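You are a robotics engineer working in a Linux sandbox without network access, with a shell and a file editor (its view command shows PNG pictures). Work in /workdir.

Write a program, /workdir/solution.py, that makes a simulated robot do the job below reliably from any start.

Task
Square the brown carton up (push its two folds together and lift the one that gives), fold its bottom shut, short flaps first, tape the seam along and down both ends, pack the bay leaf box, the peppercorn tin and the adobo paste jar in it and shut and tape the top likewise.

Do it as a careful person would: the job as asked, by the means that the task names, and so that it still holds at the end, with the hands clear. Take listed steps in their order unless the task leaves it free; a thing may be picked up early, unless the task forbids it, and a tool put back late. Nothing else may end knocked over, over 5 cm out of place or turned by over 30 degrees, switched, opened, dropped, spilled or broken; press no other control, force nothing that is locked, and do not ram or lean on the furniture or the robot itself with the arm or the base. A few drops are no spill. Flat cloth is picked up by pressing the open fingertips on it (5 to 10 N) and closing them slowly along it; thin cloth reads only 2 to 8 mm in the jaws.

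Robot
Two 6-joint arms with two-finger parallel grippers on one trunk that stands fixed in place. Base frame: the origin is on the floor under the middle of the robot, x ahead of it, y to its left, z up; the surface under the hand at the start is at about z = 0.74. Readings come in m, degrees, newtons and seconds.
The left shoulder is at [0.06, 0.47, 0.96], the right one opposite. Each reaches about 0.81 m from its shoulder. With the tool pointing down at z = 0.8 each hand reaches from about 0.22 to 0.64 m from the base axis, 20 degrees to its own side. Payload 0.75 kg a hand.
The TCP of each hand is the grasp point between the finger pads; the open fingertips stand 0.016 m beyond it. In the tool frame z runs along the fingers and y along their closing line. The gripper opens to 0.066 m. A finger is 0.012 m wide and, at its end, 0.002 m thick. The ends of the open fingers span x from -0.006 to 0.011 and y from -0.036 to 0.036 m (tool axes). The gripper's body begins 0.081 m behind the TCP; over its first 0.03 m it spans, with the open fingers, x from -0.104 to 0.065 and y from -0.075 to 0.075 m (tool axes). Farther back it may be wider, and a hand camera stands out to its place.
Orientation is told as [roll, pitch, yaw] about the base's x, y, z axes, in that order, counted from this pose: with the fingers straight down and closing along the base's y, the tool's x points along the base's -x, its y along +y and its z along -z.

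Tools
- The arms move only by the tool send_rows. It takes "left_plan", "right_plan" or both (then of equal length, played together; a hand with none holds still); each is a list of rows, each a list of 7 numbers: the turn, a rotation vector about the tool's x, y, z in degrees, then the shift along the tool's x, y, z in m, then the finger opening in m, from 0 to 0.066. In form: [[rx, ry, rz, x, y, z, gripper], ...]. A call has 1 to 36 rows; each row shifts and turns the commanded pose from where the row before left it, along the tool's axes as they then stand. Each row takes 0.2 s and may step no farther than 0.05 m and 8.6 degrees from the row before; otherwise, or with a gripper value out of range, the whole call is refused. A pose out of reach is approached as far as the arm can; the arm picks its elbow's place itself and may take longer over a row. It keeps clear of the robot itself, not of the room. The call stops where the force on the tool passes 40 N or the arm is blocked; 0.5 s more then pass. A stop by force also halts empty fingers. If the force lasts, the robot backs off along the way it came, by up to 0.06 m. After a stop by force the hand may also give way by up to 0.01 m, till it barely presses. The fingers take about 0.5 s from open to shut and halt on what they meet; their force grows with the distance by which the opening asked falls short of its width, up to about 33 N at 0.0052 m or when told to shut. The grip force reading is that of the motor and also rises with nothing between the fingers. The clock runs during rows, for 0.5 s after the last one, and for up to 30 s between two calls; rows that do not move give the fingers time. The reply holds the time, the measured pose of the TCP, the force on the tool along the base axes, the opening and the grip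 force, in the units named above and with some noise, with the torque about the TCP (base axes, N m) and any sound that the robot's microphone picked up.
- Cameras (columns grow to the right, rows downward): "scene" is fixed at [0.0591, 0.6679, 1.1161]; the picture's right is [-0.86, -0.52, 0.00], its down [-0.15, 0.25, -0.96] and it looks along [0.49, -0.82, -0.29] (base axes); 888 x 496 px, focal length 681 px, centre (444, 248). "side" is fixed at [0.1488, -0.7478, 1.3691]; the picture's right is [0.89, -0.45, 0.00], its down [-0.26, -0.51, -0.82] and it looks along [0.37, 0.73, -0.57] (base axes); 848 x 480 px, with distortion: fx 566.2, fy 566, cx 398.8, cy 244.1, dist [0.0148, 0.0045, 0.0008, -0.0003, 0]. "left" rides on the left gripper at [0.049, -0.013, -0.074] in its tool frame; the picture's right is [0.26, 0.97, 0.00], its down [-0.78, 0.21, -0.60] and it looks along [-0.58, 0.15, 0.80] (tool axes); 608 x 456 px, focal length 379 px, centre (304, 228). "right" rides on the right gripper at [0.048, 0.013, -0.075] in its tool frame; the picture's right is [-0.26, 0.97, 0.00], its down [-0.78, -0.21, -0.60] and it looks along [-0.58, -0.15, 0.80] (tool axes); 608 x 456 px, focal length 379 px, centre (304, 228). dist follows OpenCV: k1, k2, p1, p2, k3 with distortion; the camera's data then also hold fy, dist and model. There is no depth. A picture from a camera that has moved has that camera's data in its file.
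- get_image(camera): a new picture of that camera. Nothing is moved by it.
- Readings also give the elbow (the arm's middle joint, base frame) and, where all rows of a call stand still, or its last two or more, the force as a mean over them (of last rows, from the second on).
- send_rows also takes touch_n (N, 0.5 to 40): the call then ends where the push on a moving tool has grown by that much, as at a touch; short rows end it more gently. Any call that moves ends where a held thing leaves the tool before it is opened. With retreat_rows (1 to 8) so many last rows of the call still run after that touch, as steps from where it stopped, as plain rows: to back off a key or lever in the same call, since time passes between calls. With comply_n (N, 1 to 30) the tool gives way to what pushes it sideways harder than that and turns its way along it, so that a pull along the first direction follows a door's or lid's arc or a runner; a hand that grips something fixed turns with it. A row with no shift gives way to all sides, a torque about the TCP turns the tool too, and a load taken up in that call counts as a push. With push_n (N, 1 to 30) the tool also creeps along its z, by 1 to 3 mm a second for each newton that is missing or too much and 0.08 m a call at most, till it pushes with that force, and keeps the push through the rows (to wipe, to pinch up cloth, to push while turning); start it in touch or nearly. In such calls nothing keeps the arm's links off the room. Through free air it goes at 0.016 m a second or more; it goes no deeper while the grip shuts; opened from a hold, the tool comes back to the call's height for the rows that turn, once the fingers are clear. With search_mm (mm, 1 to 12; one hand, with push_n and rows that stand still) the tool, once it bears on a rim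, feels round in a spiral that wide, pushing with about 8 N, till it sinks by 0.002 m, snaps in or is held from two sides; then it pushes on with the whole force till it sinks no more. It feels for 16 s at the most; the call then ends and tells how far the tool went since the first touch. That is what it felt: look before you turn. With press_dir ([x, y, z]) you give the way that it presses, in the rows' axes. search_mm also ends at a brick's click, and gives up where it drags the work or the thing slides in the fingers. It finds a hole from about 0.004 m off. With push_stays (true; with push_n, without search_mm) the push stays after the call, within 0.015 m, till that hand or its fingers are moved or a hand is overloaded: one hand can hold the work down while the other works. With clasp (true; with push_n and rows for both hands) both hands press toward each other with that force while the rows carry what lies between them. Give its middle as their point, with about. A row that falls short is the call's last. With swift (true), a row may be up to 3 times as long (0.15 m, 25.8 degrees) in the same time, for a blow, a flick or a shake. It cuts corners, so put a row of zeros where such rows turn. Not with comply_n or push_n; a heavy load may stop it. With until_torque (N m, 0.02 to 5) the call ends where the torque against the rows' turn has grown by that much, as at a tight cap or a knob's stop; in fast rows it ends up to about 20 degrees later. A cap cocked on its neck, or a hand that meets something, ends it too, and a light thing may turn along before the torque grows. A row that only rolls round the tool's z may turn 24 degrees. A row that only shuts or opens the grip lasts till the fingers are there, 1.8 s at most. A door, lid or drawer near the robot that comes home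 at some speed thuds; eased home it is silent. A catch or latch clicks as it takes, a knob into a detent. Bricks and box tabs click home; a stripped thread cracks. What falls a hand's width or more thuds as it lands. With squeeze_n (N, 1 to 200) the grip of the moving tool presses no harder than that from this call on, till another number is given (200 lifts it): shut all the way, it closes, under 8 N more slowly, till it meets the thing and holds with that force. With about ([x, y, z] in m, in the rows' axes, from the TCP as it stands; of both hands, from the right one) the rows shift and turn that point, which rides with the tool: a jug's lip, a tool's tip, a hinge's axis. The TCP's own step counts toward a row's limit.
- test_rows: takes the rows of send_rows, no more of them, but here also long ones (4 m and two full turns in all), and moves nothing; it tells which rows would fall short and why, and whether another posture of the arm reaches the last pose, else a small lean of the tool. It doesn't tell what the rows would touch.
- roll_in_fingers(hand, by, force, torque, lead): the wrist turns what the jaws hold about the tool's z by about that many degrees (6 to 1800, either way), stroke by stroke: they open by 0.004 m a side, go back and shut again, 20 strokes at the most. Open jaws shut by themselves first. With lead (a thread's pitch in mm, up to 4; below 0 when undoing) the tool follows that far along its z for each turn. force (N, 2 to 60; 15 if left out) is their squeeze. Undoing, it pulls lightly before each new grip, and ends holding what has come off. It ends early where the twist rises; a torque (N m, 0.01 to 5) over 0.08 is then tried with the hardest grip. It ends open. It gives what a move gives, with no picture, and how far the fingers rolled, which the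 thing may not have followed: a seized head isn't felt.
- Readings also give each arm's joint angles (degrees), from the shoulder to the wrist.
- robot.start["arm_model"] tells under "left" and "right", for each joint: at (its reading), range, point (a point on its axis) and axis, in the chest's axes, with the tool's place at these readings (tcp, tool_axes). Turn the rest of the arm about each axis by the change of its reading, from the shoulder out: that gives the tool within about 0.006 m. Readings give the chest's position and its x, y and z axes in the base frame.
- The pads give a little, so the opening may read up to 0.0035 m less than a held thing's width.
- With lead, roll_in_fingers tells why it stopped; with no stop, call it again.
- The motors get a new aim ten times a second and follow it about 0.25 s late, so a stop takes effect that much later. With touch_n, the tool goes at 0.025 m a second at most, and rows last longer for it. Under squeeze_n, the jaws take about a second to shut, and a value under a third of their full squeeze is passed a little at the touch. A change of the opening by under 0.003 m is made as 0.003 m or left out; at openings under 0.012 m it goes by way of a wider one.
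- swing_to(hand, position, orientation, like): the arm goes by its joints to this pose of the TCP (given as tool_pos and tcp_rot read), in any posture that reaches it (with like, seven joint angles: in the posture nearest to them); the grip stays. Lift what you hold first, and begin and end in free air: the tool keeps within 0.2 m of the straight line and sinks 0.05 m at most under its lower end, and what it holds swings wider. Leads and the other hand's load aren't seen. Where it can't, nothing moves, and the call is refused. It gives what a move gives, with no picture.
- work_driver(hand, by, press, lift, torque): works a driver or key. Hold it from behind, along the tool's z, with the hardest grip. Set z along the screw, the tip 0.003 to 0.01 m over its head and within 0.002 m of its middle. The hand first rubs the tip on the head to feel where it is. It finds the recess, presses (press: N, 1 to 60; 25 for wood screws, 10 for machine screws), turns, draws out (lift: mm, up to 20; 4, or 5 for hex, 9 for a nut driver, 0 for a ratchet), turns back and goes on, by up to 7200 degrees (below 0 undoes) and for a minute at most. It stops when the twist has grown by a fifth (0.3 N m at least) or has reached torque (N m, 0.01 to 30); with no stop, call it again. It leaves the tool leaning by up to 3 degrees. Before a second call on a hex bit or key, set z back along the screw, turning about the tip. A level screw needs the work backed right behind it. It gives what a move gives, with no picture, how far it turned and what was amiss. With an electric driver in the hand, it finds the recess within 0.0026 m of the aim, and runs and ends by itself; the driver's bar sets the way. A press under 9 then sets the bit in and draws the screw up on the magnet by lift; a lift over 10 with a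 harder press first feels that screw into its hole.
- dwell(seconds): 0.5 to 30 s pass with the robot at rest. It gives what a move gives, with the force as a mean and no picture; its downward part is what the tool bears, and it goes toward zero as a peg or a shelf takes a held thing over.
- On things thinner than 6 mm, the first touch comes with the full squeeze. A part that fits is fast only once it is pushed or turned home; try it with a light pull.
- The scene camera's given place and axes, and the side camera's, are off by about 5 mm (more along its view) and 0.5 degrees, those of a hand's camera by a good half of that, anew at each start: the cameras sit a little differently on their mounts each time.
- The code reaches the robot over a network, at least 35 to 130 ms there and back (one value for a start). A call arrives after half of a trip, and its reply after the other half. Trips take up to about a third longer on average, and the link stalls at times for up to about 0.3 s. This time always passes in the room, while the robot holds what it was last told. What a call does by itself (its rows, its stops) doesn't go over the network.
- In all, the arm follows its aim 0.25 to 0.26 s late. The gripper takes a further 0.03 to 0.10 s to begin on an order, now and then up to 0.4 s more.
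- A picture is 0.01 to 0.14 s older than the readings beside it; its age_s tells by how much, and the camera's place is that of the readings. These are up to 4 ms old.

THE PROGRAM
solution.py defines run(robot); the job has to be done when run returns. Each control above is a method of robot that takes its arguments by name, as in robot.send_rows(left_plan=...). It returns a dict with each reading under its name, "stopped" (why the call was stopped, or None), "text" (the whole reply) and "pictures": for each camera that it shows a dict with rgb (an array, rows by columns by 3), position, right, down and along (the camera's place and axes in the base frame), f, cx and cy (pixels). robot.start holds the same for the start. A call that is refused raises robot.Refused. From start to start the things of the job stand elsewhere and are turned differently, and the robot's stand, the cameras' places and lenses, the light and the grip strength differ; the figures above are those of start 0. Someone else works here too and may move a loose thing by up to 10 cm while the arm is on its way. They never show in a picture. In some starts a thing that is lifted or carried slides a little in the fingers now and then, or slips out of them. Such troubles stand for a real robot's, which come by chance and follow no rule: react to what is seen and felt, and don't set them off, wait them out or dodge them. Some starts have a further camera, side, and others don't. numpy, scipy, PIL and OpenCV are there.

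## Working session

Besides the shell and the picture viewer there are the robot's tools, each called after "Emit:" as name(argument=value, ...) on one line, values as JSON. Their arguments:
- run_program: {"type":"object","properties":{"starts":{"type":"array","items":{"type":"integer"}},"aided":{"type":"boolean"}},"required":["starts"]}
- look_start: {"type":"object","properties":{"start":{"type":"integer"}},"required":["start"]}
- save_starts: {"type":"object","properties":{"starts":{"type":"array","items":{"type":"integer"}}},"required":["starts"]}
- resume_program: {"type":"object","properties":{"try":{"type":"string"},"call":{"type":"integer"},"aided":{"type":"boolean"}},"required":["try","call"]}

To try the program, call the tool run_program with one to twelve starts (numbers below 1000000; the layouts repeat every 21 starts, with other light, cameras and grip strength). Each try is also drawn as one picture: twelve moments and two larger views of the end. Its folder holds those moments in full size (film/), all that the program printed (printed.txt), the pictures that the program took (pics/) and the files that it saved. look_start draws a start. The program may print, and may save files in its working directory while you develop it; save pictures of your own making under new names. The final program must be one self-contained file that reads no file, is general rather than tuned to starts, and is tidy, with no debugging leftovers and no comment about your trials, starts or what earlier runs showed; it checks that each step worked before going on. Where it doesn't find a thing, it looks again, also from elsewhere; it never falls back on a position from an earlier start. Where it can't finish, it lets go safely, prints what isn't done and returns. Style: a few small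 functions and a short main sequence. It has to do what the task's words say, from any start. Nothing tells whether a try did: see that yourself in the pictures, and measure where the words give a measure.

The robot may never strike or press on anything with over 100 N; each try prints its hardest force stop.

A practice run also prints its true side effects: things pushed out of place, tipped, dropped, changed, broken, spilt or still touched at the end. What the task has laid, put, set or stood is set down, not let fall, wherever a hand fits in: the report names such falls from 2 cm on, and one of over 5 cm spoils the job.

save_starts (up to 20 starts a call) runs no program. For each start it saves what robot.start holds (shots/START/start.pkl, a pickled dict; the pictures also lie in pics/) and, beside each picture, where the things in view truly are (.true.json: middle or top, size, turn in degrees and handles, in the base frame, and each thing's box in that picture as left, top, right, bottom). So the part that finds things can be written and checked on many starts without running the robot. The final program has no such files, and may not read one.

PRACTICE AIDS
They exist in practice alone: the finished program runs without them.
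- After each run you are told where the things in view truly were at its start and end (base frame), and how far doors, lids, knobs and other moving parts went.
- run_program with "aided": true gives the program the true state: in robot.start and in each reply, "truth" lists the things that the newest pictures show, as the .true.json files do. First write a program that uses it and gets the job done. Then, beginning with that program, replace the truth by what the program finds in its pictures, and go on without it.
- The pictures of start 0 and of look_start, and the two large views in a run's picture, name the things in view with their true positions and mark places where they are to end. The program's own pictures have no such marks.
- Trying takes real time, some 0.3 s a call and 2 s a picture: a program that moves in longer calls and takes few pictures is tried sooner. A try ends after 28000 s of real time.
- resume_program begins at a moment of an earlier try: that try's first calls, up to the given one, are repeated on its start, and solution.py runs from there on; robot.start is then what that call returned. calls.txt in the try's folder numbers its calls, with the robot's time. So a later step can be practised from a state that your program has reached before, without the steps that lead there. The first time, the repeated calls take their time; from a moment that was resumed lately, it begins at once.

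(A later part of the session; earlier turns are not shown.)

```bash
cd /workdir && cut -c1-200 runs/094_start509/log.txt | grep -vE 'wedge|follow' | head -40; cat /tmp/dry.txt | cut -c1-400
```

```text
      saw carton [ 0.425 -0.232] -99.2 err [3 0] 0.0   w 89.7 | upr/-99/0.0/5/5/-0/4 0.85 61.2k
    site [ 0.429 -0.18 ] -98 cost 0.1 {} present 113.1
[580] clasp 228 t=1071 l:e0/0/-2 F-4/15/3 o0 r:e2/-0/-1 F2/-9/-1 o54 w 89.7 b 90/90/90/90 t 28/0/1/0 346/-221/792 81/90
    MOVED bay leaf box [0.453, -0.213, 0.764] [0.451, -0.213, 0.77] -5.0 -5.0 5 calls 580 581
[581] clasp 227 t=1072 l:e0/0/-3 F16/-6/-12 o0 r:e1/0/-3 F2/-9/-11 o54 w 89.7 b 90/90/90/90 t 28/0/1/0 345/-220/800 80/91
[582] clasp 227 t=1074 l:e-1/0/-5 F15/-5/-12 o0 r:e1/0/-1 F5/-10/-12 o54 w 89.7 b 90/90/90/90 t 28/0/1/0 344/-221/816 81/91
[583] clasp 227 t=1078 l:e-2/-2/-2 F14/-2/-11 o0 r:e-0/-1/-1 F-6/-9/-5 o54 w 89.7 b 90/90/90/90 t 28/0/1/0 345/-171/820 81/94
[584] down t=1080 l:e-1/-0/-1 F-8/16/6 o0 r:e1/-0/-0 F-9/-9/7 o54 w 89.7 b 90/90/90/90 t 28/0/1/0 349/-170/793 82/90
[587] free t=1084 l:e2/1/0 F11/-7/-5 o0 r:e-1/-0/-0 F-1/2/-6 o54 w 89.7 b 90/90/90/90 t 28/0/1/0 350/-170/792 82/90
      saw carton [ 0.428 -0.181] -98.3 err [ 2 -1] -0.1   w 89.7 | upr/-98/0.0/5/4/0/4 0.84 56.8k | upr/-99/0.0/5/4/0/4 0.85 56.8k
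    site [ 0.429 -0.18 ] -98 cost 0.1 {} present 0.1
[595] ready t=1097 l:e0/0/2 F16/-10/-6 o0 r:e-0/1/0 F5/1/-5 o0 w 89.7 b 90/90/90/90 t 28/0/1/0 350/-170/792 82/90
[597] short t=1101 l:e0/2/-1 F-10/14/6 o0 r:e2/2/3 F-4/-4/2 o0 w 89.7 b 90/90/90/90 t 28/30/1/0 350/-170/792 82/90
[598] short t=1105 l:e0/0/-1 F-10/11/8 o0 r:e2/1/3 F-5/-2/2 o0 w 89.7 b 90/90/90/90 t 28/83/1/0 350/-170/792 82/90
[600] creased t=1108 l:e1/1/1 F0/-1/-5 o0 r:e-1/-1/0 F-0/0/-6 o0 w 89.7 b 90/90/90/90 t 28/41/1/0 350/-170/792 82/90
[604] ready t=1113 l:e-1/1/-1 F-1/-1/3 o0 r:e1/0/0 F2/-0/4 o30 w 89.7 b 90/90/90/90 t 28/41/1/0 350/-170/792 82/90
    MOVED peppercorn tin [0.462, -0.271, 0.768] [0.46, -0.283, 0.768] 45.0 45.0 0 calls 605 606
    MOVED adobo paste jar [0.374, -0.259, 0.768] [0.372, -0.27, 0.768] -131.0 -131.0 0 calls 605 606
[606] short t=1118 l:e-9/-8/-1 F-12/10/4 o0 r:e-3/3/-2 F-9/-7/-0 o30 w 89.7 b 90/90/90/90 t 40/41/1/0 349/-182/792 81/90
[607] short t=1121 l:e-3/-4/-0 F-1/1/3 o0 r:e-1/4/-1 F3/3/7 o30 w 89.7 b 90/90/90/90 t 80/41/1/0 349/-182/792 81/90
[609] creased t=1124 l:e-0/1/-0 F0/-2/-6 o0 r:e0/-2/0 F-1/-1/-7 o30 w 89.7 b 90/90/90/90 t 39/41/1/0 349/-182/792 81/90
[612] deep t=1138 l:e-1/1/4 F7/-5/-3 o0 r:e-2/0/-6 F1/2/5 o30 w 89.7 b 90/90/90/90 t 110/41/1/0 348/-184/792 81/90
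[613] back t=1141 l:e-1/1/4 F6/-4/-3 o0 r:e-1/-2/-1 F0/-0/-6 o30 w 89.7 b 90/90/90/90 t 65/41/1/0 347/-185/792 81/90
[615] deep t=1154 l:e-2/1/6 F4/-2/-2 o0 r:e-1/-2/-4 F-4/-4/5 o30 w 89.7 b 90/90/90/90 t 65/122/1/0 347/-184/792 81/90
[616] back t=1157 l:e-2/1/7 F3/-2/-2 o0 r:e-0/-0/-1 F1/0/-5 o30 w 89.7 b 90/90/90/90 t 64/72/1/0 348/-182/792 80/90
      saw carton [ 0.427 -0.195] -99.6 err [3 0] -0.1   w 89.7 | upr/-98/0.0/66/66/-1/4 0.74 59.6k | upr/-98/0.0/3/5/-0/4 0.79 51.7k
[625] open t=1171 l:e1/1/1 F4/-11/-7 o0 r:e2/-1/1 F11/8/-2 o66 w 89.7 b 90/90/90/90 t 65/72/1/0 348/-182/792 80/90
[648] out t=1198 l:e2/2/-1 F1/-0/-5 o0 r:e-0/-1/-1 F1/1/-6 o30 w 89.8 b 90/90/90/90 t 86/86/43/1 346/-184/792 79/90
      saw carton [ 0.423 -0.197] -101.0 err [1 1] 0.0   w 89.8 | upr/-100/0.0/87/87/46/3 0.83 63.5k | upr/-100/0.0/66/66/0/4 0.59 58.8k
[670] left ready t=1235 l:e1/0/-1 F11/-15/-2 o66 r:e-6/2/-2 F-9/-5/15 o0 w 89.8 b 90/90/90/90 t 90/90/41/90 349/-183/792 78/90
[672] held t=1241 l:e5/1/-3 F-1/3/24 o66 r:e-5/2/-3 F-6/-4/14 o0 w 89.8 b 90/90/90/90 t 90/90/90/90 349/-183/792 78/90
[673] out t=1244 l:e5/1/-2 F-7/8/24 o66 r:e-1/-0/-1 F0/-0/-5 o0 w 89.8 b 90/90/90/90 t 90/90/90/90 349/-183/792 78/90
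      slot 1
      saw carton [ 0.423 -0.198] -102.2 err [-1  1] 0.2   w 89.8 | upr/-101/0.0/90/90/90/90 0.82 30.4k | upr/-101/0.0/87/87/94/43 0.82 30.1k | upr/-101/0.0/87/87/45/0 0.54 26.0k
# 0 t 1128 calls 526 pack1:close_on:94 l tray -8 bay leaf box 3 peppercorn tin 6; pack1:close_on:95 l tray -0 bay leaf box -23; pack1:turn_in_place:124 l tray -1 bay leaf box -25; pack1:release:116 l tray -0 bay leaf box -7 peppercorn tin -4; pack1:close_on:94 l tray -5 bay leaf box 6 peppercorn tin 1; pack1:close_on:95 l tray -1 bay leaf box -21; pack1:lift_up:105 l tray 2 bay leaf box -21; pack1
# 2 t 1107 calls 516 pack1:close_on:94 l tray 0; pack1:close_on:95 l tray 0 bay leaf box -25; pack1:lift_up:105 l tray 3 bay leaf box -23
# 4 t 1154 calls 516 pack1:close_on:94 l tray -4 bay leaf box 3 peppercorn tin 5; pack1:close_on:95 l tray -0 bay leaf box -24; t_tape1:fold_long_flaps:134 l platform 8; t_tape1:fold_long_flaps:143 l platform 8
# 6 t 1081 calls 508 
# 8 t 1092 calls 509 pack1:close_on:94 r tray 5 adobo paste jar -3; pack1:close_on:95 r tray 5 peppercorn tin -21 adobo paste jar 3; pack1:lift_up:105 r peppercorn tin -21 adobo paste jar 3; pack2:close_on:94 r tray 5; pack2:close_on:95 r tray 5 adobo paste jar -25; pack2:lift_up:105 r adobo paste jar -23; pack3:close_on:94 l tray 0; pack3:close_on:95 l tray 0 bay leaf box -25; pack3:lift_up:105 l
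# 10 t 1131 calls 517 pack1:close_on:94 l tray -0; pack1:close_on:95 l tray -0 bay leaf box -25
# 12 t 1139 calls 522 pack3:close_on:94 r tray 5; pack3:close_on:95 r tray 5 adobo paste jar -23
# 14 t 1096 calls 509 square:square:115 l peppercorn tin 5; square:square:124 l peppercorn tin 6; pack1:close_on:94 r tray -0 peppercorn tin 5; pack1:close_on:95 r tray -0 bay leaf box -24; pack1:lift_up:105 r tray 3 bay leaf box -23; pack2:close_on:95 r tray 5 peppercorn tin -25; pack3:release:116 l tray 3; pack3:close_on:95 r tray 5 adobo paste jar -25
# 16 t 1105 calls 511 t_tape1:fold_long_flaps:134 l platform 7; t_tape1:fold_long_flaps:143 l platform 7; t_spin:steer:220 r span 0.190
# 18 t 1154 calls 528 
# 20 t 1074 calls 490 pack1:close_on:94 l tray -4 bay leaf box 6; pack2:close_on:95 l tray 5 peppercorn tin -25; pack2:lift_up:105 l peppercorn tin -23
# 1 t 1144 calls 512 pack1:close_on:94 l tray -4 bay leaf box 6; pack1:close_on:95 l tray 0 bay leaf box -25; pack1:lift_up:105 l tray 3 bay leaf box -23; ferry SWING pack1 left 1; pack1:close_on:95 r bay leaf box -24; pack1:lift_up:105 r bay leaf box -23; pack2:close_on:94 l tray 5; pack2:close_on:95 l tray 5 peppercorn tin -25; pack2:lift_up:105 l peppercorn tin -23; pack2:close_on:95 r pepperco
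# 3 t 1155 calls 520 pack1:close_on:94 l tray 5; pack1:close_on:95 l tray 5 peppercorn tin -23; pack1:lift_up:105 l peppercorn tin -22; pack1:close_on:95 r peppercorn tin -25; pack1:lift_up:105 r peppercorn tin -23; pack2:close_on:95 l tray 5 adobo paste jar -23; pack2:lift_up:105 l adobo paste jar -22; pack2:close_on:95 r adobo paste jar -25; pack2:lift_up:105 r adobo paste jar -23; pack3:close_o
# 5 t 1154 calls 527 pack1:close_on:94 l tray 0; pack2:close_on:95 l tray 5 peppercorn tin -23; pack2:lift_up:105 l peppercorn tin -22
# 7 t 1168 calls 525 square:swivel:34 r platform 9; square:swivel:36 r platform 9; square:swivel:37 r platform 10; pack1:close_on:94 l tray -0; pack1:close_on:95 l tray -0 bay leaf box -25
# 9 t 1152 calls 528 b_spin:steer:210 l j5 11; b_tape2:take_hold:161 l span 0.587; pack1:close_on:95 l tray 0 bay leaf box -23; pack1:lift_up:105 l tray 3 bay leaf box -22; pack3:close_on:95 l tray 5 adobo paste jar -22; t_tape1:fold_long_flaps:134 l platform 12; t_tape1:fold_long_flaps:143 l platform 12
# 11 t 1140 calls 510 
# 13 t 1142 calls 528 pack3:close_on:95 l tray 5 adobo paste jar -25; pack3:lift_up:105 l adobo paste jar -23
# 15 t 1142 calls 510 
# 17 t 1086 calls 503 square:square:115 l bay leaf box -8; square:square:124 l tray 5 bay leaf box -0; stand:tumble:181 l bay leaf box 5; pack1:close_on:94 r tray -0; pack1:close_on:95 r tray -0 bay leaf box -24; pack1:lift_up:105 r tray 3 bay leaf box -23; pack2:close_on:94 r tray 5; pack2:close_on:95 r tray 5 peppercorn tin -23; pack3:release:116 l tray 3; pack3:close_on:94 r tray 5; pack3:close
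# 19 t 1141 calls 498 pack1:close_on:94 l tray 1 bay leaf box 5; pack1:close_on:95 l tray 1 bay leaf box -25; pack1:lift_up:105 l tray 4 bay leaf box -22
```

```bash
cd /workdir && ls && cat mk.sh && ./mk.sh && wc -l solution.py && grep -n "def creasing" -A75 src/f_flaps.py
```

```text
calib1.pkl
dev
dry
dryp
last
lg
lq
mk.sh
mkt.sh
old
pics
rs
runs
shots
solution.py
src
start0
tm
tools
view
#!/bin/sh
# dev build; STOP=name from the environment
cd /workdir; { cat src/[a-z]_*.py dev/h2.py; echo "STOP = '$STOP'"; } > solution.py; python3 -c "import ast;ast.parse(open('solution.py').read())"
2319 solution.py
37:def creasing(rim, inward, angle, gap=0):
38-    """One hand on the short flap that folds toward inward; the other meets its push on the opposite wall."""
39-    share = gap == 0
40-    wall, push = rim.at(0, 0, -0.012) + inward * (END + gap), -inward * 0.62 * level_force(angle) * share
41-    if inward @ rim.u > 0:
42-        return left_on_short(rim, angle, share), pad_on(wall, -inward, -rim.v, push, -40, 0)
43-    return with_tip(wall, pointing(rim.yaw, 66), 0, push), right_on_short(rim, inward, angle, share)
44-
45-
46-def fold_short_flaps(rig, rim):
47-    """Creases each while the light carton is braced, then bends each past level."""
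48-    clear = lambda poses: [raised(pose, rim.place[2] + 0.125 - pose[0][2]) for pose in poses]
49-    for inward in (rim.u, -rim.u):
50-        before, after = creasing(rim, inward, -18, 0.018), creasing(rim, inward, 48, 0.018)
51-        rig.travel(*clear(before))
52-        rig.go(*before)
53-        rig.settle(*rig.arms)
54-        show('ready')
55-        rig.go(*creasing(rim, inward, -3), 0.005)
56-        for angles in (range(0, 31, 3), range(33, 81, 3)):
57-            rig.move(*zip(*[creasing(rim, inward, angle) for angle in angles]))
58-            show('short')
59-        rig.go(*after, 0.01)
60-        rig.go(*clear(after))
61-        show('creased')
62-    rig.go(raised(left_on_short(rim.moved(u=-0.1), 0), 0.05), None)
63-    for inward in (-rim.u, rim.u):
64-        down = [right_on_short(rim, inward, angle, np.interp(angle, (40, 80), (0, 1.2))) for angle in range(24, 116, 4)]
65-        back = [right_on_short(rim, inward, angle, 0) for angle in range(105, 40, -8)]
66-        rig.move(right=rig.right.line(raised(down[0], 0.04), down[0], step=0.02) + down)
67-        rig.wait(6)
68-        show('deep')
69-        rig.move(right=rig.right.line(raised(back[-1], 0.06), after=back))
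70-        show('back')
71-
72-
73-def wedging(rim, depth, grip, down=0, back=0):
74-    axes = frame(-Z * cosd(7) - rim.v * sind(7), -rim.v)
75-    return with_tip(rim.at(0, 0.028, -depth), axes, grip, -Z * down - rim.v * back)
76-
77-
78-def left_on_near(rim, angle, strength=0):
79-    point, normal = on_flap(rim, rim.v, angle, np.interp(angle, (20, 65), (0.061, 0.052)), -0.008)
80-    axes = pointing(rim.yaw + 56, np.interp(angle, (0, 40, 70), (68, 62, 58)))
81-    return with_tip(point, axes, 0, normal * crease_force(angle) * strength)
82-
83-
84-def fold_near_flap(rig, rim):
85-    """The right hand's fingers, wedged between the short flaps, hold them down till the near flap traps them."""
86-    left, right = rig.left, rig.right
87-    rig.travel(raised(left_on_near(rim, -30), 0.1), wedging(rim, -0.12, 0.048))
88-    rig.move(left=left.line(left_on_near(rim, -20)),
89-             right=right.line(wedging(rim, -0.035, 0.048), wedging(rim, -0.012, 0.048)))
90-    rig.settle(left, right)
91-    grip = OPEN
92-    rig.go(None, wedging(rim, -0.012, grip))
93-    show('open')
94-    for depth in np.arange(-0.008, 0.029, 0.004):
95-        if right.opening < grip - 0.007:
96-            grip = right.opening + 0.004
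97-        down = np.interp(depth, (-0.008, -0.004, 0.004, 0.012, 0.028), (4, 8, 11, 10, 5))
98-        rig.go(None, wedging(rim, depth, grip, down))
99-        show('wedge')
100-    rig.go(left_on_near(rim, 0), None, 0.007)
101-    rig.follow(lambda angle, strength: (left_on_near(rim, angle, strength),
102-                                        wedging(rim, depth, grip, 5, 0.9 * strength * level_force(angle))),
103-               (7, 14, 21, 28, 36, 45, 54, 63, 72), 1.25)
104-    rig.wait(2)
105-    rig.move([left_on_near(rim, angle) for angle in range(65, -11, -6)], [wedging(rim, depth, grip, 5)])
106-    rig.move(left.line(raised(left_on_near(rim, -30), 0.08), step=0.012),
107-             right.line(wedging(rim, 0.022, 0.03), wedging(rim, -0.11, 0.03), step=0.012))
108-    show('out')
109-
110-
111-def bracing(rim, gap=0, force=0):
112-    return with_tip(rim.at(-0.012, -0.0775 - gap, -0.012), pointing(rim.yaw + 56, 68), 0, rim.v * force)
```

Emit:
run_program(starts=[520,521,529,530,534,510,511,512,514,515,516,517], aided=true)

```text
start 520: the program ran to its end; ended at 1377 s after 786 calls; force stops 0; side effects: none; picture: runs/095_start520/film.png
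truly, at the start (base frame, m): brown carton middle [0.332, -0.168, 0.742], turned -100.0 degrees; bay leaf box middle [0.492, 0.083, 0.762], turned -115.0 degrees; brown carton inside top [0.288, -0.16, 0.818], turned -100.0 degrees; peppercorn tin middle [0.422, 0.122, 0.764], turned -119.0 degrees; adobo paste jar middle [0.352, 0.161, 0.764], turned -119.0 degrees; pink tray middle [0.422, 0.122, 0.747], turned -119.0 degrees; brown carton back top flap middle [0.393, -0.331, 0.751], turned to 0.0 degrees (shut 90.0, open 0.0); brown carton back wall middle [0.305, -0.316, 0.751], turned to 178.0 degrees (shut 90.0, open 0.0); brown carton front top flap middle [0.419, -0.184, 0.742], turned to 0.0 degrees (shut 90.0, open 0.0); leaflet middle [0.622, -0.264, 0.873], turned -80.0 degrees; brown carton right top flap middle [0.383, -0.365, 0.744], turned to -0.0 degrees (shut 90.0, open 0.0); brown carton left top flap middle [0.421, -0.148, 0.748], turned to 0.0 degrees (shut 90.0, open 0.0); brown carton right wall middle [0.299, -0.35, 0.744], turned to 2.0 degrees (shut 90.0, open 0.0); brown carton left wall middle [0.338, -0.133, 0.748], turned to 2.0 degrees (shut 90.0, open 0.0); brown carton back bottom flap middle [0.218, -0.3, 0.751], turned to 0.0 degrees (shut 90.0, open 0.0); brown carton front bottom flap middle [0.244, -0.152, 0.742], turned to 0.0 degrees (shut 90.0, open 0.0)
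truly, at the end (base frame, m): brown carton middle [0.462, -0.195, 0.792], turned -100.0 degrees; bay leaf box middle [0.35, -0.224, 0.765], turned 171.0 degrees; brown carton inside top [0.387, -0.182, 0.748], turned -100.0 degrees; peppercorn tin middle [0.347, -0.131, 0.768], turned 55.0 degrees; adobo paste jar middle [0.438, -0.147, 0.768], turned -125.0 degrees; brown carton left top flap middle [0.399, -0.11, 0.839], turned to 90.0 degrees (shut 90.0, open 0.0); red tape gun middle [0.33, -0.596, 0.769], turned 8.0 degrees; brown carton back top flap middle [0.348, -0.177, 0.843], turned to 90.3 degrees (shut 90.0, open 0.0); brown carton front top flap middle [0.425, -0.188, 0.843], turned to 90.3 degrees (shut 90.0, open 0.0); brown carton left wall middle [0.405, -0.072, 0.792], turned to 89.3 degrees (shut 90.0, open 0.0); brown carton back wall middle [0.311, -0.171, 0.792], turned to 90.7 degrees (shut 90.0, open 0.0); brown carton right top flap middle [0.374, -0.255, 0.839], turned to 90.0 degrees (shut 90.0, open 0.0); brown carton right wall middle [0.368, -0.293, 0.792], turned to 89.3 degrees (shut 90.0, open 0.0); brown carton left bottom flap middle [0.399, -0.11, 0.745], turned to 89.7 degrees (shut 90.0, open 0.0); brown carton back bottom flap middle [0.348, -0.177, 0.742], turned to 90.0 degrees (shut 90.0, open 0.0); pink tray middle [0.422, 0.122, 0.747], turned -119.0 degrees
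truly, parts that move: brown carton back top flap turns from 90 (shut) to 0 (open) degrees: 0 at the start, -0.1 to 90.3 on the way, 90.3 at the end; brown carton back wall turns from 90 (shut) to 0 (open) degrees: 178 at the start, 45 to 178 on the way, 90.7 at the end; brown carton front top flap turns from 90 (shut) to 0 (open) degrees: 0 at the start, -1.9 to 90.3 on the way, 90.3 at the end; brown carton right top flap turns from 90 (shut) to 0 (open) degrees: -0 at the start, -0 to 118.1 on the way, 90 at the end; brown carton left top flap turns from 90 (shut) to 0 (open) degrees: 0 at the start, 0 to 112.9 on the way, 90 at the end; brown carton right wall turns from 90 (shut) to 0 (open) degrees: 2 at the start, 2 to 135 on the way, 89.3 at the end; brown carton left wall turns from 90 (shut) to 0 (open) degrees: 2 at the start, 2 to 135 on the way, 89.3 at the end; brown carton back bottom flap turns from 90 (shut) to 0 (open) degrees: 0 at the start, -1.5 to 90.3 on the way, 90 at the end
The carton is packed, and taped below and above.

start 521: the program ran to its end; ended at 1481 s after 816 calls; force stops 0; side effects: none; picture: runs/095_start521/film.png
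truly, at the start (base frame, m): brown carton middle [0.327, -0.218, 0.742], turned -91.0 degrees; bay leaf box middle [0.367, 0.028, 0.762], turned -171.0 degrees; brown carton inside top [0.283, -0.217, 0.818], turned -91.0 degrees; peppercorn tin middle [0.36, 0.108, 0.764], turned -175.0 degrees; adobo paste jar middle [0.353, 0.187, 0.764], turned -175.0 degrees; brown carton back top flap middle [0.413, -0.37, 0.751], turned to 0.0 degrees (shut 90.0, open 0.0); pink tray middle [0.36, 0.108, 0.747], turned -175.0 degrees; brown carton back wall middle [0.324, -0.368, 0.751], turned to 178.0 degrees (shut 90.0, open 0.0); brown carton front top flap middle [0.416, -0.22, 0.742], turned to 0.0 degrees (shut 90.0, open 0.0); leaflet middle [0.652, -0.249, 0.873], turned -88.0 degrees; brown carton left top flap middle [0.413, -0.185, 0.748], turned to 0.0 degrees (shut 90.0, open 0.0); brown carton left wall middle [0.328, -0.183, 0.748], turned to 2.0 degrees (shut 90.0, open 0.0); brown carton back bottom flap middle [0.235, -0.366, 0.751], turned to 0.0 degrees (shut 90.0, open 0.0); brown carton front bottom flap middle [0.238, -0.216, 0.742], turned to 0.0 degrees (shut 90.0, open 0.0); red tape gun middle [0.346, -0.595, 0.769], turned 15.0 degrees; brown carton left bottom flap middle [0.243, -0.181, 0.748], turned to 0.0 degrees (shut 90.0, open 0.0)
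truly, at the end (base frame, m): brown carton middle [0.493, -0.191, 0.792], turned -99.0 degrees; bay leaf box middle [0.381, -0.223, 0.765], turned -9.0 degrees; brown carton inside top [0.417, -0.179, 0.748], turned -99.0 degrees; peppercorn tin middle [0.374, -0.14, 0.767], turned -69.0 degrees; adobo paste jar middle [0.46, -0.153, 0.767], turned 152.0 degrees; brown carton left top flap middle [0.429, -0.106, 0.839], turned to 90.0 degrees (shut 90.0, open 0.0); red tape gun middle [0.349, -0.597, 0.769], turned 15.0 degrees; brown carton back top flap middle [0.379, -0.174, 0.843], turned to 90.3 degrees (shut 90.0, open 0.0); brown carton front top flap middle [0.455, -0.185, 0.843], turned to 90.3 degrees (shut 90.0, open 0.0); brown carton left wall middle [0.434, -0.069, 0.792], turned to 89.6 degrees (shut 90.0, open 0.0); brown carton back wall middle [0.341, -0.168, 0.792], turned to 90.4 degrees (shut 90.0, open 0.0); brown carton right top flap middle [0.406, -0.252, 0.839], turned to 90.0 degrees (shut 90.0, open 0.0); brown carton right wall middle [0.4, -0.29, 0.792], turned to 89.6 degrees (shut 90.0, open 0.0); brown carton left bottom flap middle [0.429, -0.106, 0.745], turned to 89.7 degrees (shut 90.0, open 0.0); pink tray middle [0.36, 0.108, 0.747], turned -175.0 degrees; brown carton back bottom flap middle [0.379, -0.174, 0.742], turned to 90.0 degrees (shut 90.0, open 0.0)
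truly, parts that move: brown carton back top flap turns from 90 (shut) to 0 (open) degrees: 0 at the start, -0.1 to 90.3 on the way, 90.3 at the end; brown carton back wall turns from 90 (shut) to 0 (open) degrees: 178 at the start, 45 to 178 on the way, 90.4 at the end; brown carton front top flap turns from 90 (shut) to 0 (open) degrees: 0 at the start, -2.8 to 90.3 on the way, 90.3 at the end; brown carton left top flap turns from 90 (shut) to 0 (open) degrees: 0 at the start, 0 to 110.6 on the way, 90 at the end; brown carton left wall turns from 90 (shut) to 0 (open) degrees: 2 at the start, 2 to 135 on the way, 89.6 at the end; brown carton back bottom flap turns from 90 (shut) to 0 (open) degrees: 0 at the start, -12.9 to 90.3 on the way, 90 at the end; brown carton front bottom flap turns from 90 (shut) to 0 (open) degrees: 0 at the start, -0.1 to 90.6 on the way, 90 at the end; brown carton left bottom flap turns from 90 (shut) to 0 (open) degrees: 0 at the start, 0 to 125.7 on the way, 89.7 at the end
The carton is packed, and taped below and above.

start 529: the program ran to its end; ended at 1514 s after 815 calls; force stops 0; side effects: none; picture: runs/095_start529/film.png
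truly, at the start (base frame, m): brown carton middle [0.532, -0.163, 0.742], turned -94.0 degrees; bay leaf box middle [0.541, 0.068, 0.762], turned -149.0 degrees; brown carton inside top [0.487, -0.16, 0.818], turned -94.0 degrees; peppercorn tin middle [0.505, 0.14, 0.764], turned -153.0 degrees; adobo paste jar middle [0.468, 0.211, 0.764], turned -153.0 degrees; brown carton back bottom flap middle [0.433, -0.307, 0.751], turned to 0.0 degrees (shut 90.0, open 0.0); brown carton front bottom flap middle [0.443, -0.157, 0.742], turned to 0.0 degrees (shut 90.0, open 0.0); brown carton left bottom flap middle [0.449, -0.123, 0.748], turned to 0.0 degrees (shut 90.0, open 0.0); brown carton right bottom flap middle [0.435, -0.342, 0.744], turned to -0.0 degrees (shut 90.0, open 0.0); brown carton back wall middle [0.522, -0.313, 0.751], turned to 178.0 degrees (shut 90.0, open 0.0); brown carton left wall middle [0.534, -0.128, 0.748], turned to 2.0 degrees (shut 90.0, open 0.0); brown carton right wall middle [0.52, -0.348, 0.744], turned to 2.0 degrees (shut 90.0, open 0.0); brown carton back top flap middle [0.611, -0.319, 0.751], turned to 0.0 degrees (shut 90.0, open 0.0); pink tray middle [0.505, 0.14, 0.747], turned -153.0 degrees; brown carton front top flap middle [0.62, -0.169, 0.742], turned to 0.0 degrees (shut 90.0, open 0.0); brown carton left top flap middle [0.619, -0.134, 0.748], turned to 0.0 degrees (shut 90.0, open 0.0)
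truly, at the end (base frame, m): brown carton middle [0.487, -0.192, 0.792], turned -101.0 degrees; bay leaf box middle [0.374, -0.223, 0.765], turned -10.0 degrees; brown carton inside top [0.412, -0.178, 0.748], turned -101.0 degrees; peppercorn tin middle [0.372, -0.127, 0.768], turned -19.0 degrees; adobo paste jar middle [0.46, -0.154, 0.767], turned 163.0 degrees; brown carton left top flap middle [0.426, -0.105, 0.839], turned to 90.0 degrees (shut 90.0, open 0.0); red tape gun middle [0.534, -0.55, 0.769], turned 1.0 degrees; brown carton back top flap middle [0.374, -0.171, 0.843], turned to 90.3 degrees (shut 90.0, open 0.0); brown carton left wall middle [0.433, -0.068, 0.792], turned to 89.8 degrees (shut 90.0, open 0.0); brown carton front top flap middle [0.45, -0.185, 0.843], turned to 90.3 degrees (shut 90.0, open 0.0); brown carton right top flap middle [0.398, -0.25, 0.839], turned to 90.0 degrees (shut 90.0, open 0.0); brown carton back wall middle [0.336, -0.164, 0.792], turned to 90.2 degrees (shut 90.0, open 0.0); brown carton right wall middle [0.391, -0.288, 0.792], turned to 89.8 degrees (shut 90.0, open 0.0); brown carton left bottom flap middle [0.426, -0.105, 0.745], turned to 89.7 degrees (shut 90.0, open 0.0); brown carton back bottom flap middle [0.374, -0.171, 0.742], turned to 90.0 degrees (shut 90.0, open 0.0); brown carton right bottom flap middle [0.398, -0.25, 0.745], turned to 89.7 degrees (shut 90.0, open 0.0)
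truly, parts that move: brown carton back bottom flap turns from 90 (shut) to 0 (open) degrees: 0 at the start, -0.8 to 90.3 on the way, 90 at the end; brown carton front bottom flap turns from 90 (shut) to 0 (open) degrees: 0 at the start, 0 to 90.3 on the way, 90 at the end; brown carton left bottom flap turns from 90 (shut) to 0 (open) degrees: 0 at the start, 0 to 115.2 on the way, 89.7 at the end; brown carton right bottom flap turns from 90 (shut) to 0 (open) degrees: -0 at the start, -0 to 117.3 on the way, 89.7 at the end; brown carton back wall turns from 90 (shut) to 0 (open) degrees: 178 at the start, 45 to 178 on the way, 90.2 at the end; brown carton left wall turns from 90 (shut) to 0 (open) degrees: 2 at the start, 2 to 135 on the way, 89.8 at the end; brown carton right wall turns from 90 (shut) to 0 (open) degrees: 2 at the start, 2 to 135 on the way, 89.8 at the end; brown carton back top flap turns from 90 (shut) to 0 (open) degrees: 0 at the start, -0.9 to 90.3 on the way, 90.3 at the end
The carton is packed, and taped below and above.

start 530: the program ran to its end; ended at 1502 s after 799 calls; force stops 0; side effects: none; picture: runs/095_start530/film.png
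truly, at the start (base frame, m): brown carton middle [0.338, -0.145, 0.742], turned -60.0 degrees; bay leaf box middle [0.334, 0.192, 0.762], turned 59.0 degrees; brown carton inside top [0.3, -0.167, 0.818], turned -60.0 degrees; peppercorn tin middle [0.399, 0.146, 0.764], turned 55.0 degrees; adobo paste jar middle [0.465, 0.1, 0.764], turned 55.0 degrees; pink tray middle [0.399, 0.146, 0.747], turned 55.0 degrees; brown carton left top flap middle [0.395, -0.073, 0.748], turned to 0.0 degrees (shut 90.0, open 0.0); brown carton left bottom flap middle [0.247, -0.157, 0.748], turned to 0.0 degrees (shut 90.0, open 0.0); brown carton left wall middle [0.321, -0.115, 0.748], turned to 2.0 degrees (shut 90.0, open 0.0); brown carton front bottom flap middle [0.261, -0.189, 0.742], turned to 0.0 degrees (shut 90.0, open 0.0); brown carton front top flap middle [0.416, -0.101, 0.742], turned to 0.0 degrees (shut 90.0, open 0.0); brown carton back wall middle [0.412, -0.276, 0.751], turned to 178.0 degrees (shut 90.0, open 0.0); brown carton back bottom flap middle [0.335, -0.319, 0.751], turned to 0.0 degrees (shut 90.0, open 0.0); brown carton back top flap middle [0.49, -0.232, 0.751], turned to 0.0 degrees (shut 90.0, open 0.0); brown carton right top flap middle [0.504, -0.264, 0.744], turned to -0.0 degrees (shut 90.0, open 0.0)
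truly, at the end (base frame, m): brown carton middle [0.483, -0.192, 0.792], turned -99.0 degrees; bay leaf box middle [0.372, -0.223, 0.765], turned 170.0 degrees; brown carton inside top [0.408, -0.18, 0.748], turned -99.0 degrees; peppercorn tin middle [0.366, -0.131, 0.768], turned -134.0 degrees; adobo paste jar middle [0.459, -0.141, 0.768], turned 47.0 degrees; brown carton left top flap middle [0.419, -0.107, 0.839], turned to 90.0 degrees (shut 90.0, open 0.0); red tape gun middle [0.49, -0.635, 0.769], turned -21.0 degrees; brown carton back top flap middle [0.369, -0.174, 0.843], turned to 90.3 degrees (shut 90.0, open 0.0); brown carton front top flap middle [0.446, -0.186, 0.843], turned to 90.3 degrees (shut 90.0, open 0.0); brown carton left wall middle [0.425, -0.07, 0.792], turned to 89.7 degrees (shut 90.0, open 0.0); brown carton back wall middle [0.332, -0.168, 0.792], turned to 90.3 degrees (shut 90.0, open 0.0); brown carton right top flap middle [0.396, -0.253, 0.839], turned to 90.0 degrees (shut 90.0, open 0.0); brown carton left bottom flap middle [0.419, -0.107, 0.745], turned to 89.7 degrees (shut 90.0, open 0.0); brown carton back bottom flap middle [0.369, -0.174, 0.742], turned to 90.0 degrees (shut 90.0, open 0.0); brown carton right wall middle [0.39, -0.291, 0.792], turned to 89.7 degrees (shut 90.0, open 0.0); pink tray middle [0.399, 0.146, 0.747], turned 55.0 degrees
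truly, parts that move: brown carton left top flap turns from 90 (shut) to 0 (open) degrees: 0 at the start, 0 to 113.3 on the way, 90 at the end; brown carton left bottom flap turns from 90 (shut) to 0 (open) degrees: 0 at the start, 0 to 115.3 on the way, 89.7 at the end; brown carton left wall turns from 90 (shut) to 0 (open) degrees: 2 at the start, 2 to 135 on the way, 89.7 at the end; brown carton front bottom flap turns from 90 (shut) to 0 (open) degrees: 0 at the start, 0 to 90.4 on the way, 90 at the end; brown carton front top flap turns from 90 (shut) to 0 (open) degrees: 0 at the start, -2.6 to 90.3 on the way, 90.3 at the end; brown carton back wall turns from 90 (shut) to 0 (open) degrees: 178 at the start, 45 to 178 on the way, 90.3 at the end; brown carton back bottom flap turns from 90 (shut) to 0 (open) degrees: 0 at the start, -1 to 90.3 on the way, 90 at the end; brown carton back top flap turns from 90 (shut) to 0 (open) degrees: 0 at the start, -0.5 to 90.3 on the way, 90.3 at the end
The carton is packed, and taped below and above.

start 534: the program ran to its end; ended at 1612 s after 902 calls; force stops 0; side effects: none; picture: runs/095_start534/film.png
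truly, at the start (base frame, m): brown carton middle [0.45, -0.248, 0.742], turned -82.0 degrees; bay leaf box middle [0.448, 0.02, 0.762], turned 112.0 degrees; brown carton inside top [0.406, -0.254, 0.818], turned -82.0 degrees; peppercorn tin middle [0.524, 0.044, 0.764], turned 108.0 degrees; adobo paste jar middle [0.6, 0.068, 0.764], turned 108.0 degrees; brown carton back wall middle [0.47, -0.396, 0.751], turned to 178.0 degrees (shut 90.0, open 0.0); brown carton back top flap middle [0.558, -0.385, 0.751], turned to 0.0 degrees (shut 90.0, open 0.0); brown carton left wall middle [0.446, -0.213, 0.748], turned to 2.0 degrees (shut 90.0, open 0.0); brown carton front top flap middle [0.538, -0.236, 0.742], turned to 0.0 degrees (shut 90.0, open 0.0); brown carton right wall middle [0.474, -0.431, 0.744], turned to 2.0 degrees (shut 90.0, open 0.0); brown carton back bottom flap middle [0.382, -0.408, 0.751], turned to 0.0 degrees (shut 90.0, open 0.0); brown carton left top flap middle [0.53, -0.202, 0.748], turned to 0.0 degrees (shut 90.0, open 0.0); brown carton front bottom flap middle [0.362, -0.259, 0.742], turned to 0.0 degrees (shut 90.0, open 0.0); brown carton left bottom flap middle [0.361, -0.224, 0.748], turned to 0.0 degrees (shut 90.0, open 0.0); brown carton right bottom flap middle [0.39, -0.442, 0.744], turned to -0.0 degrees (shut 90.0, open 0.0); leaflet middle [0.755, -0.367, 0.873], turned -94.0 degrees
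truly, at the end (base frame, m): brown carton middle [0.478, -0.218, 0.792], turned -101.0 degrees; bay leaf box middle [0.365, -0.244, 0.765], turned -12.0 degrees; brown carton inside top [0.403, -0.202, 0.748], turned -101.0 degrees; peppercorn tin middle [0.364, -0.152, 0.768], turned -110.0 degrees; adobo paste jar middle [0.453, -0.169, 0.768], turned 64.0 degrees; red tape gun middle [0.461, -0.589, 0.769], turned 6.0 degrees; brown carton left top flap middle [0.417, -0.13, 0.839], turned to 90.0 degrees (shut 90.0, open 0.0); brown carton back top flap middle [0.365, -0.195, 0.843], turned to 90.3 degrees (shut 90.0, open 0.0); brown carton left wall middle [0.425, -0.093, 0.792], turned to 89.7 degrees (shut 90.0, open 0.0); brown carton right top flap middle [0.388, -0.275, 0.839], turned to 90.0 degrees (shut 90.0, open 0.0); brown carton front top flap middle [0.441, -0.21, 0.843], turned to 90.3 degrees (shut 90.0, open 0.0); brown carton right wall middle [0.38, -0.312, 0.792], turned to 89.7 degrees (shut 90.0, open 0.0); brown carton back wall middle [0.327, -0.188, 0.792], turned to 90.3 degrees (shut 90.0, open 0.0); brown carton left bottom flap middle [0.417, -0.13, 0.745], turned to 89.7 degrees (shut 90.0, open 0.0); brown carton back bottom flap middle [0.365, -0.195, 0.742], turned to 90.0 degrees (shut 90.0, open 0.0); leaflet middle [0.755, -0.367, 0.873], turned -94.0 degrees
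truly, parts that move: brown carton back wall turns from 90 (shut) to 0 (open) degrees: 178 at the start, 45 to 178 on the way, 90.3 at the end; brown carton back top flap turns from 90 (shut) to 0 (open) degrees: 0 at the start, 0 to 90.3 on the way, 90.3 at the end; brown carton left wall turns from 90 (shut) to 0 (open) degrees: 2 at the start, 2 to 135 on the way, 89.7 at the end; brown carton front top flap turns from 90 (shut) to 0 (open) degrees: 0 at the start, -1.6 to 90.3 on the way, 90.3 at the end; brown carton right wall turns from 90 (shut) to 0 (open) degrees: 2 at the start, 2 to 135 on the way, 89.7 at the end; brown carton back bottom flap turns from 90 (shut) to 0 (open) degrees: 0 at the start, -1.5 to 90.3 on the way, 90 at the end; brown carton left top flap turns from 90 (shut) to 0 (open) degrees: 0 at the start, 0 to 111.2 on the way, 90 at the end; brown carton front bottom flap turns from 90 (shut) to 0 (open) degrees: 0 at the start, -1.5 to 90.4 on the way, 90 at the end
The carton is packed, and taped below and above.

start 510: the program ran to its end; ended at 1428 s after 788 calls; force stops 0; side effects: none; picture: runs/095_start510/film.png
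truly, at the start (base frame, m): brown carton middle [0.397, -0.098, 0.742], turned -81.0 degrees; bay leaf box middle [0.381, 0.252, 0.762], turned 76.0 degrees; brown carton inside top [0.353, -0.105, 0.818], turned -81.0 degrees; peppercorn tin middle [0.457, 0.227, 0.764], turned 72.0 degrees; adobo paste jar middle [0.533, 0.201, 0.764], turned 72.0 degrees; brown carton left bottom flap middle [0.308, -0.077, 0.748], turned to 0.0 degrees (shut 90.0, open 0.0); brown carton front bottom flap middle [0.31, -0.112, 0.742], turned to 0.0 degrees (shut 90.0, open 0.0); brown carton left wall middle [0.392, -0.063, 0.748], turned to 2.0 degrees (shut 90.0, open 0.0); brown carton back bottom flap middle [0.334, -0.26, 0.751], turned to 0.0 degrees (shut 90.0, open 0.0); brown carton back wall middle [0.422, -0.245, 0.751], turned to 178.0 degrees (shut 90.0, open 0.0); pink tray middle [0.457, 0.227, 0.747], turned 72.0 degrees; brown carton left top flap middle [0.476, -0.049, 0.748], turned to 0.0 degrees (shut 90.0, open 0.0); brown carton front top flap middle [0.485, -0.083, 0.742], turned to 0.0 degrees (shut 90.0, open 0.0); brown carton back top flap middle [0.509, -0.231, 0.751], turned to 0.0 degrees (shut 90.0, open 0.0); leaflet middle [0.68, -0.208, 0.873], turned -92.0 degrees
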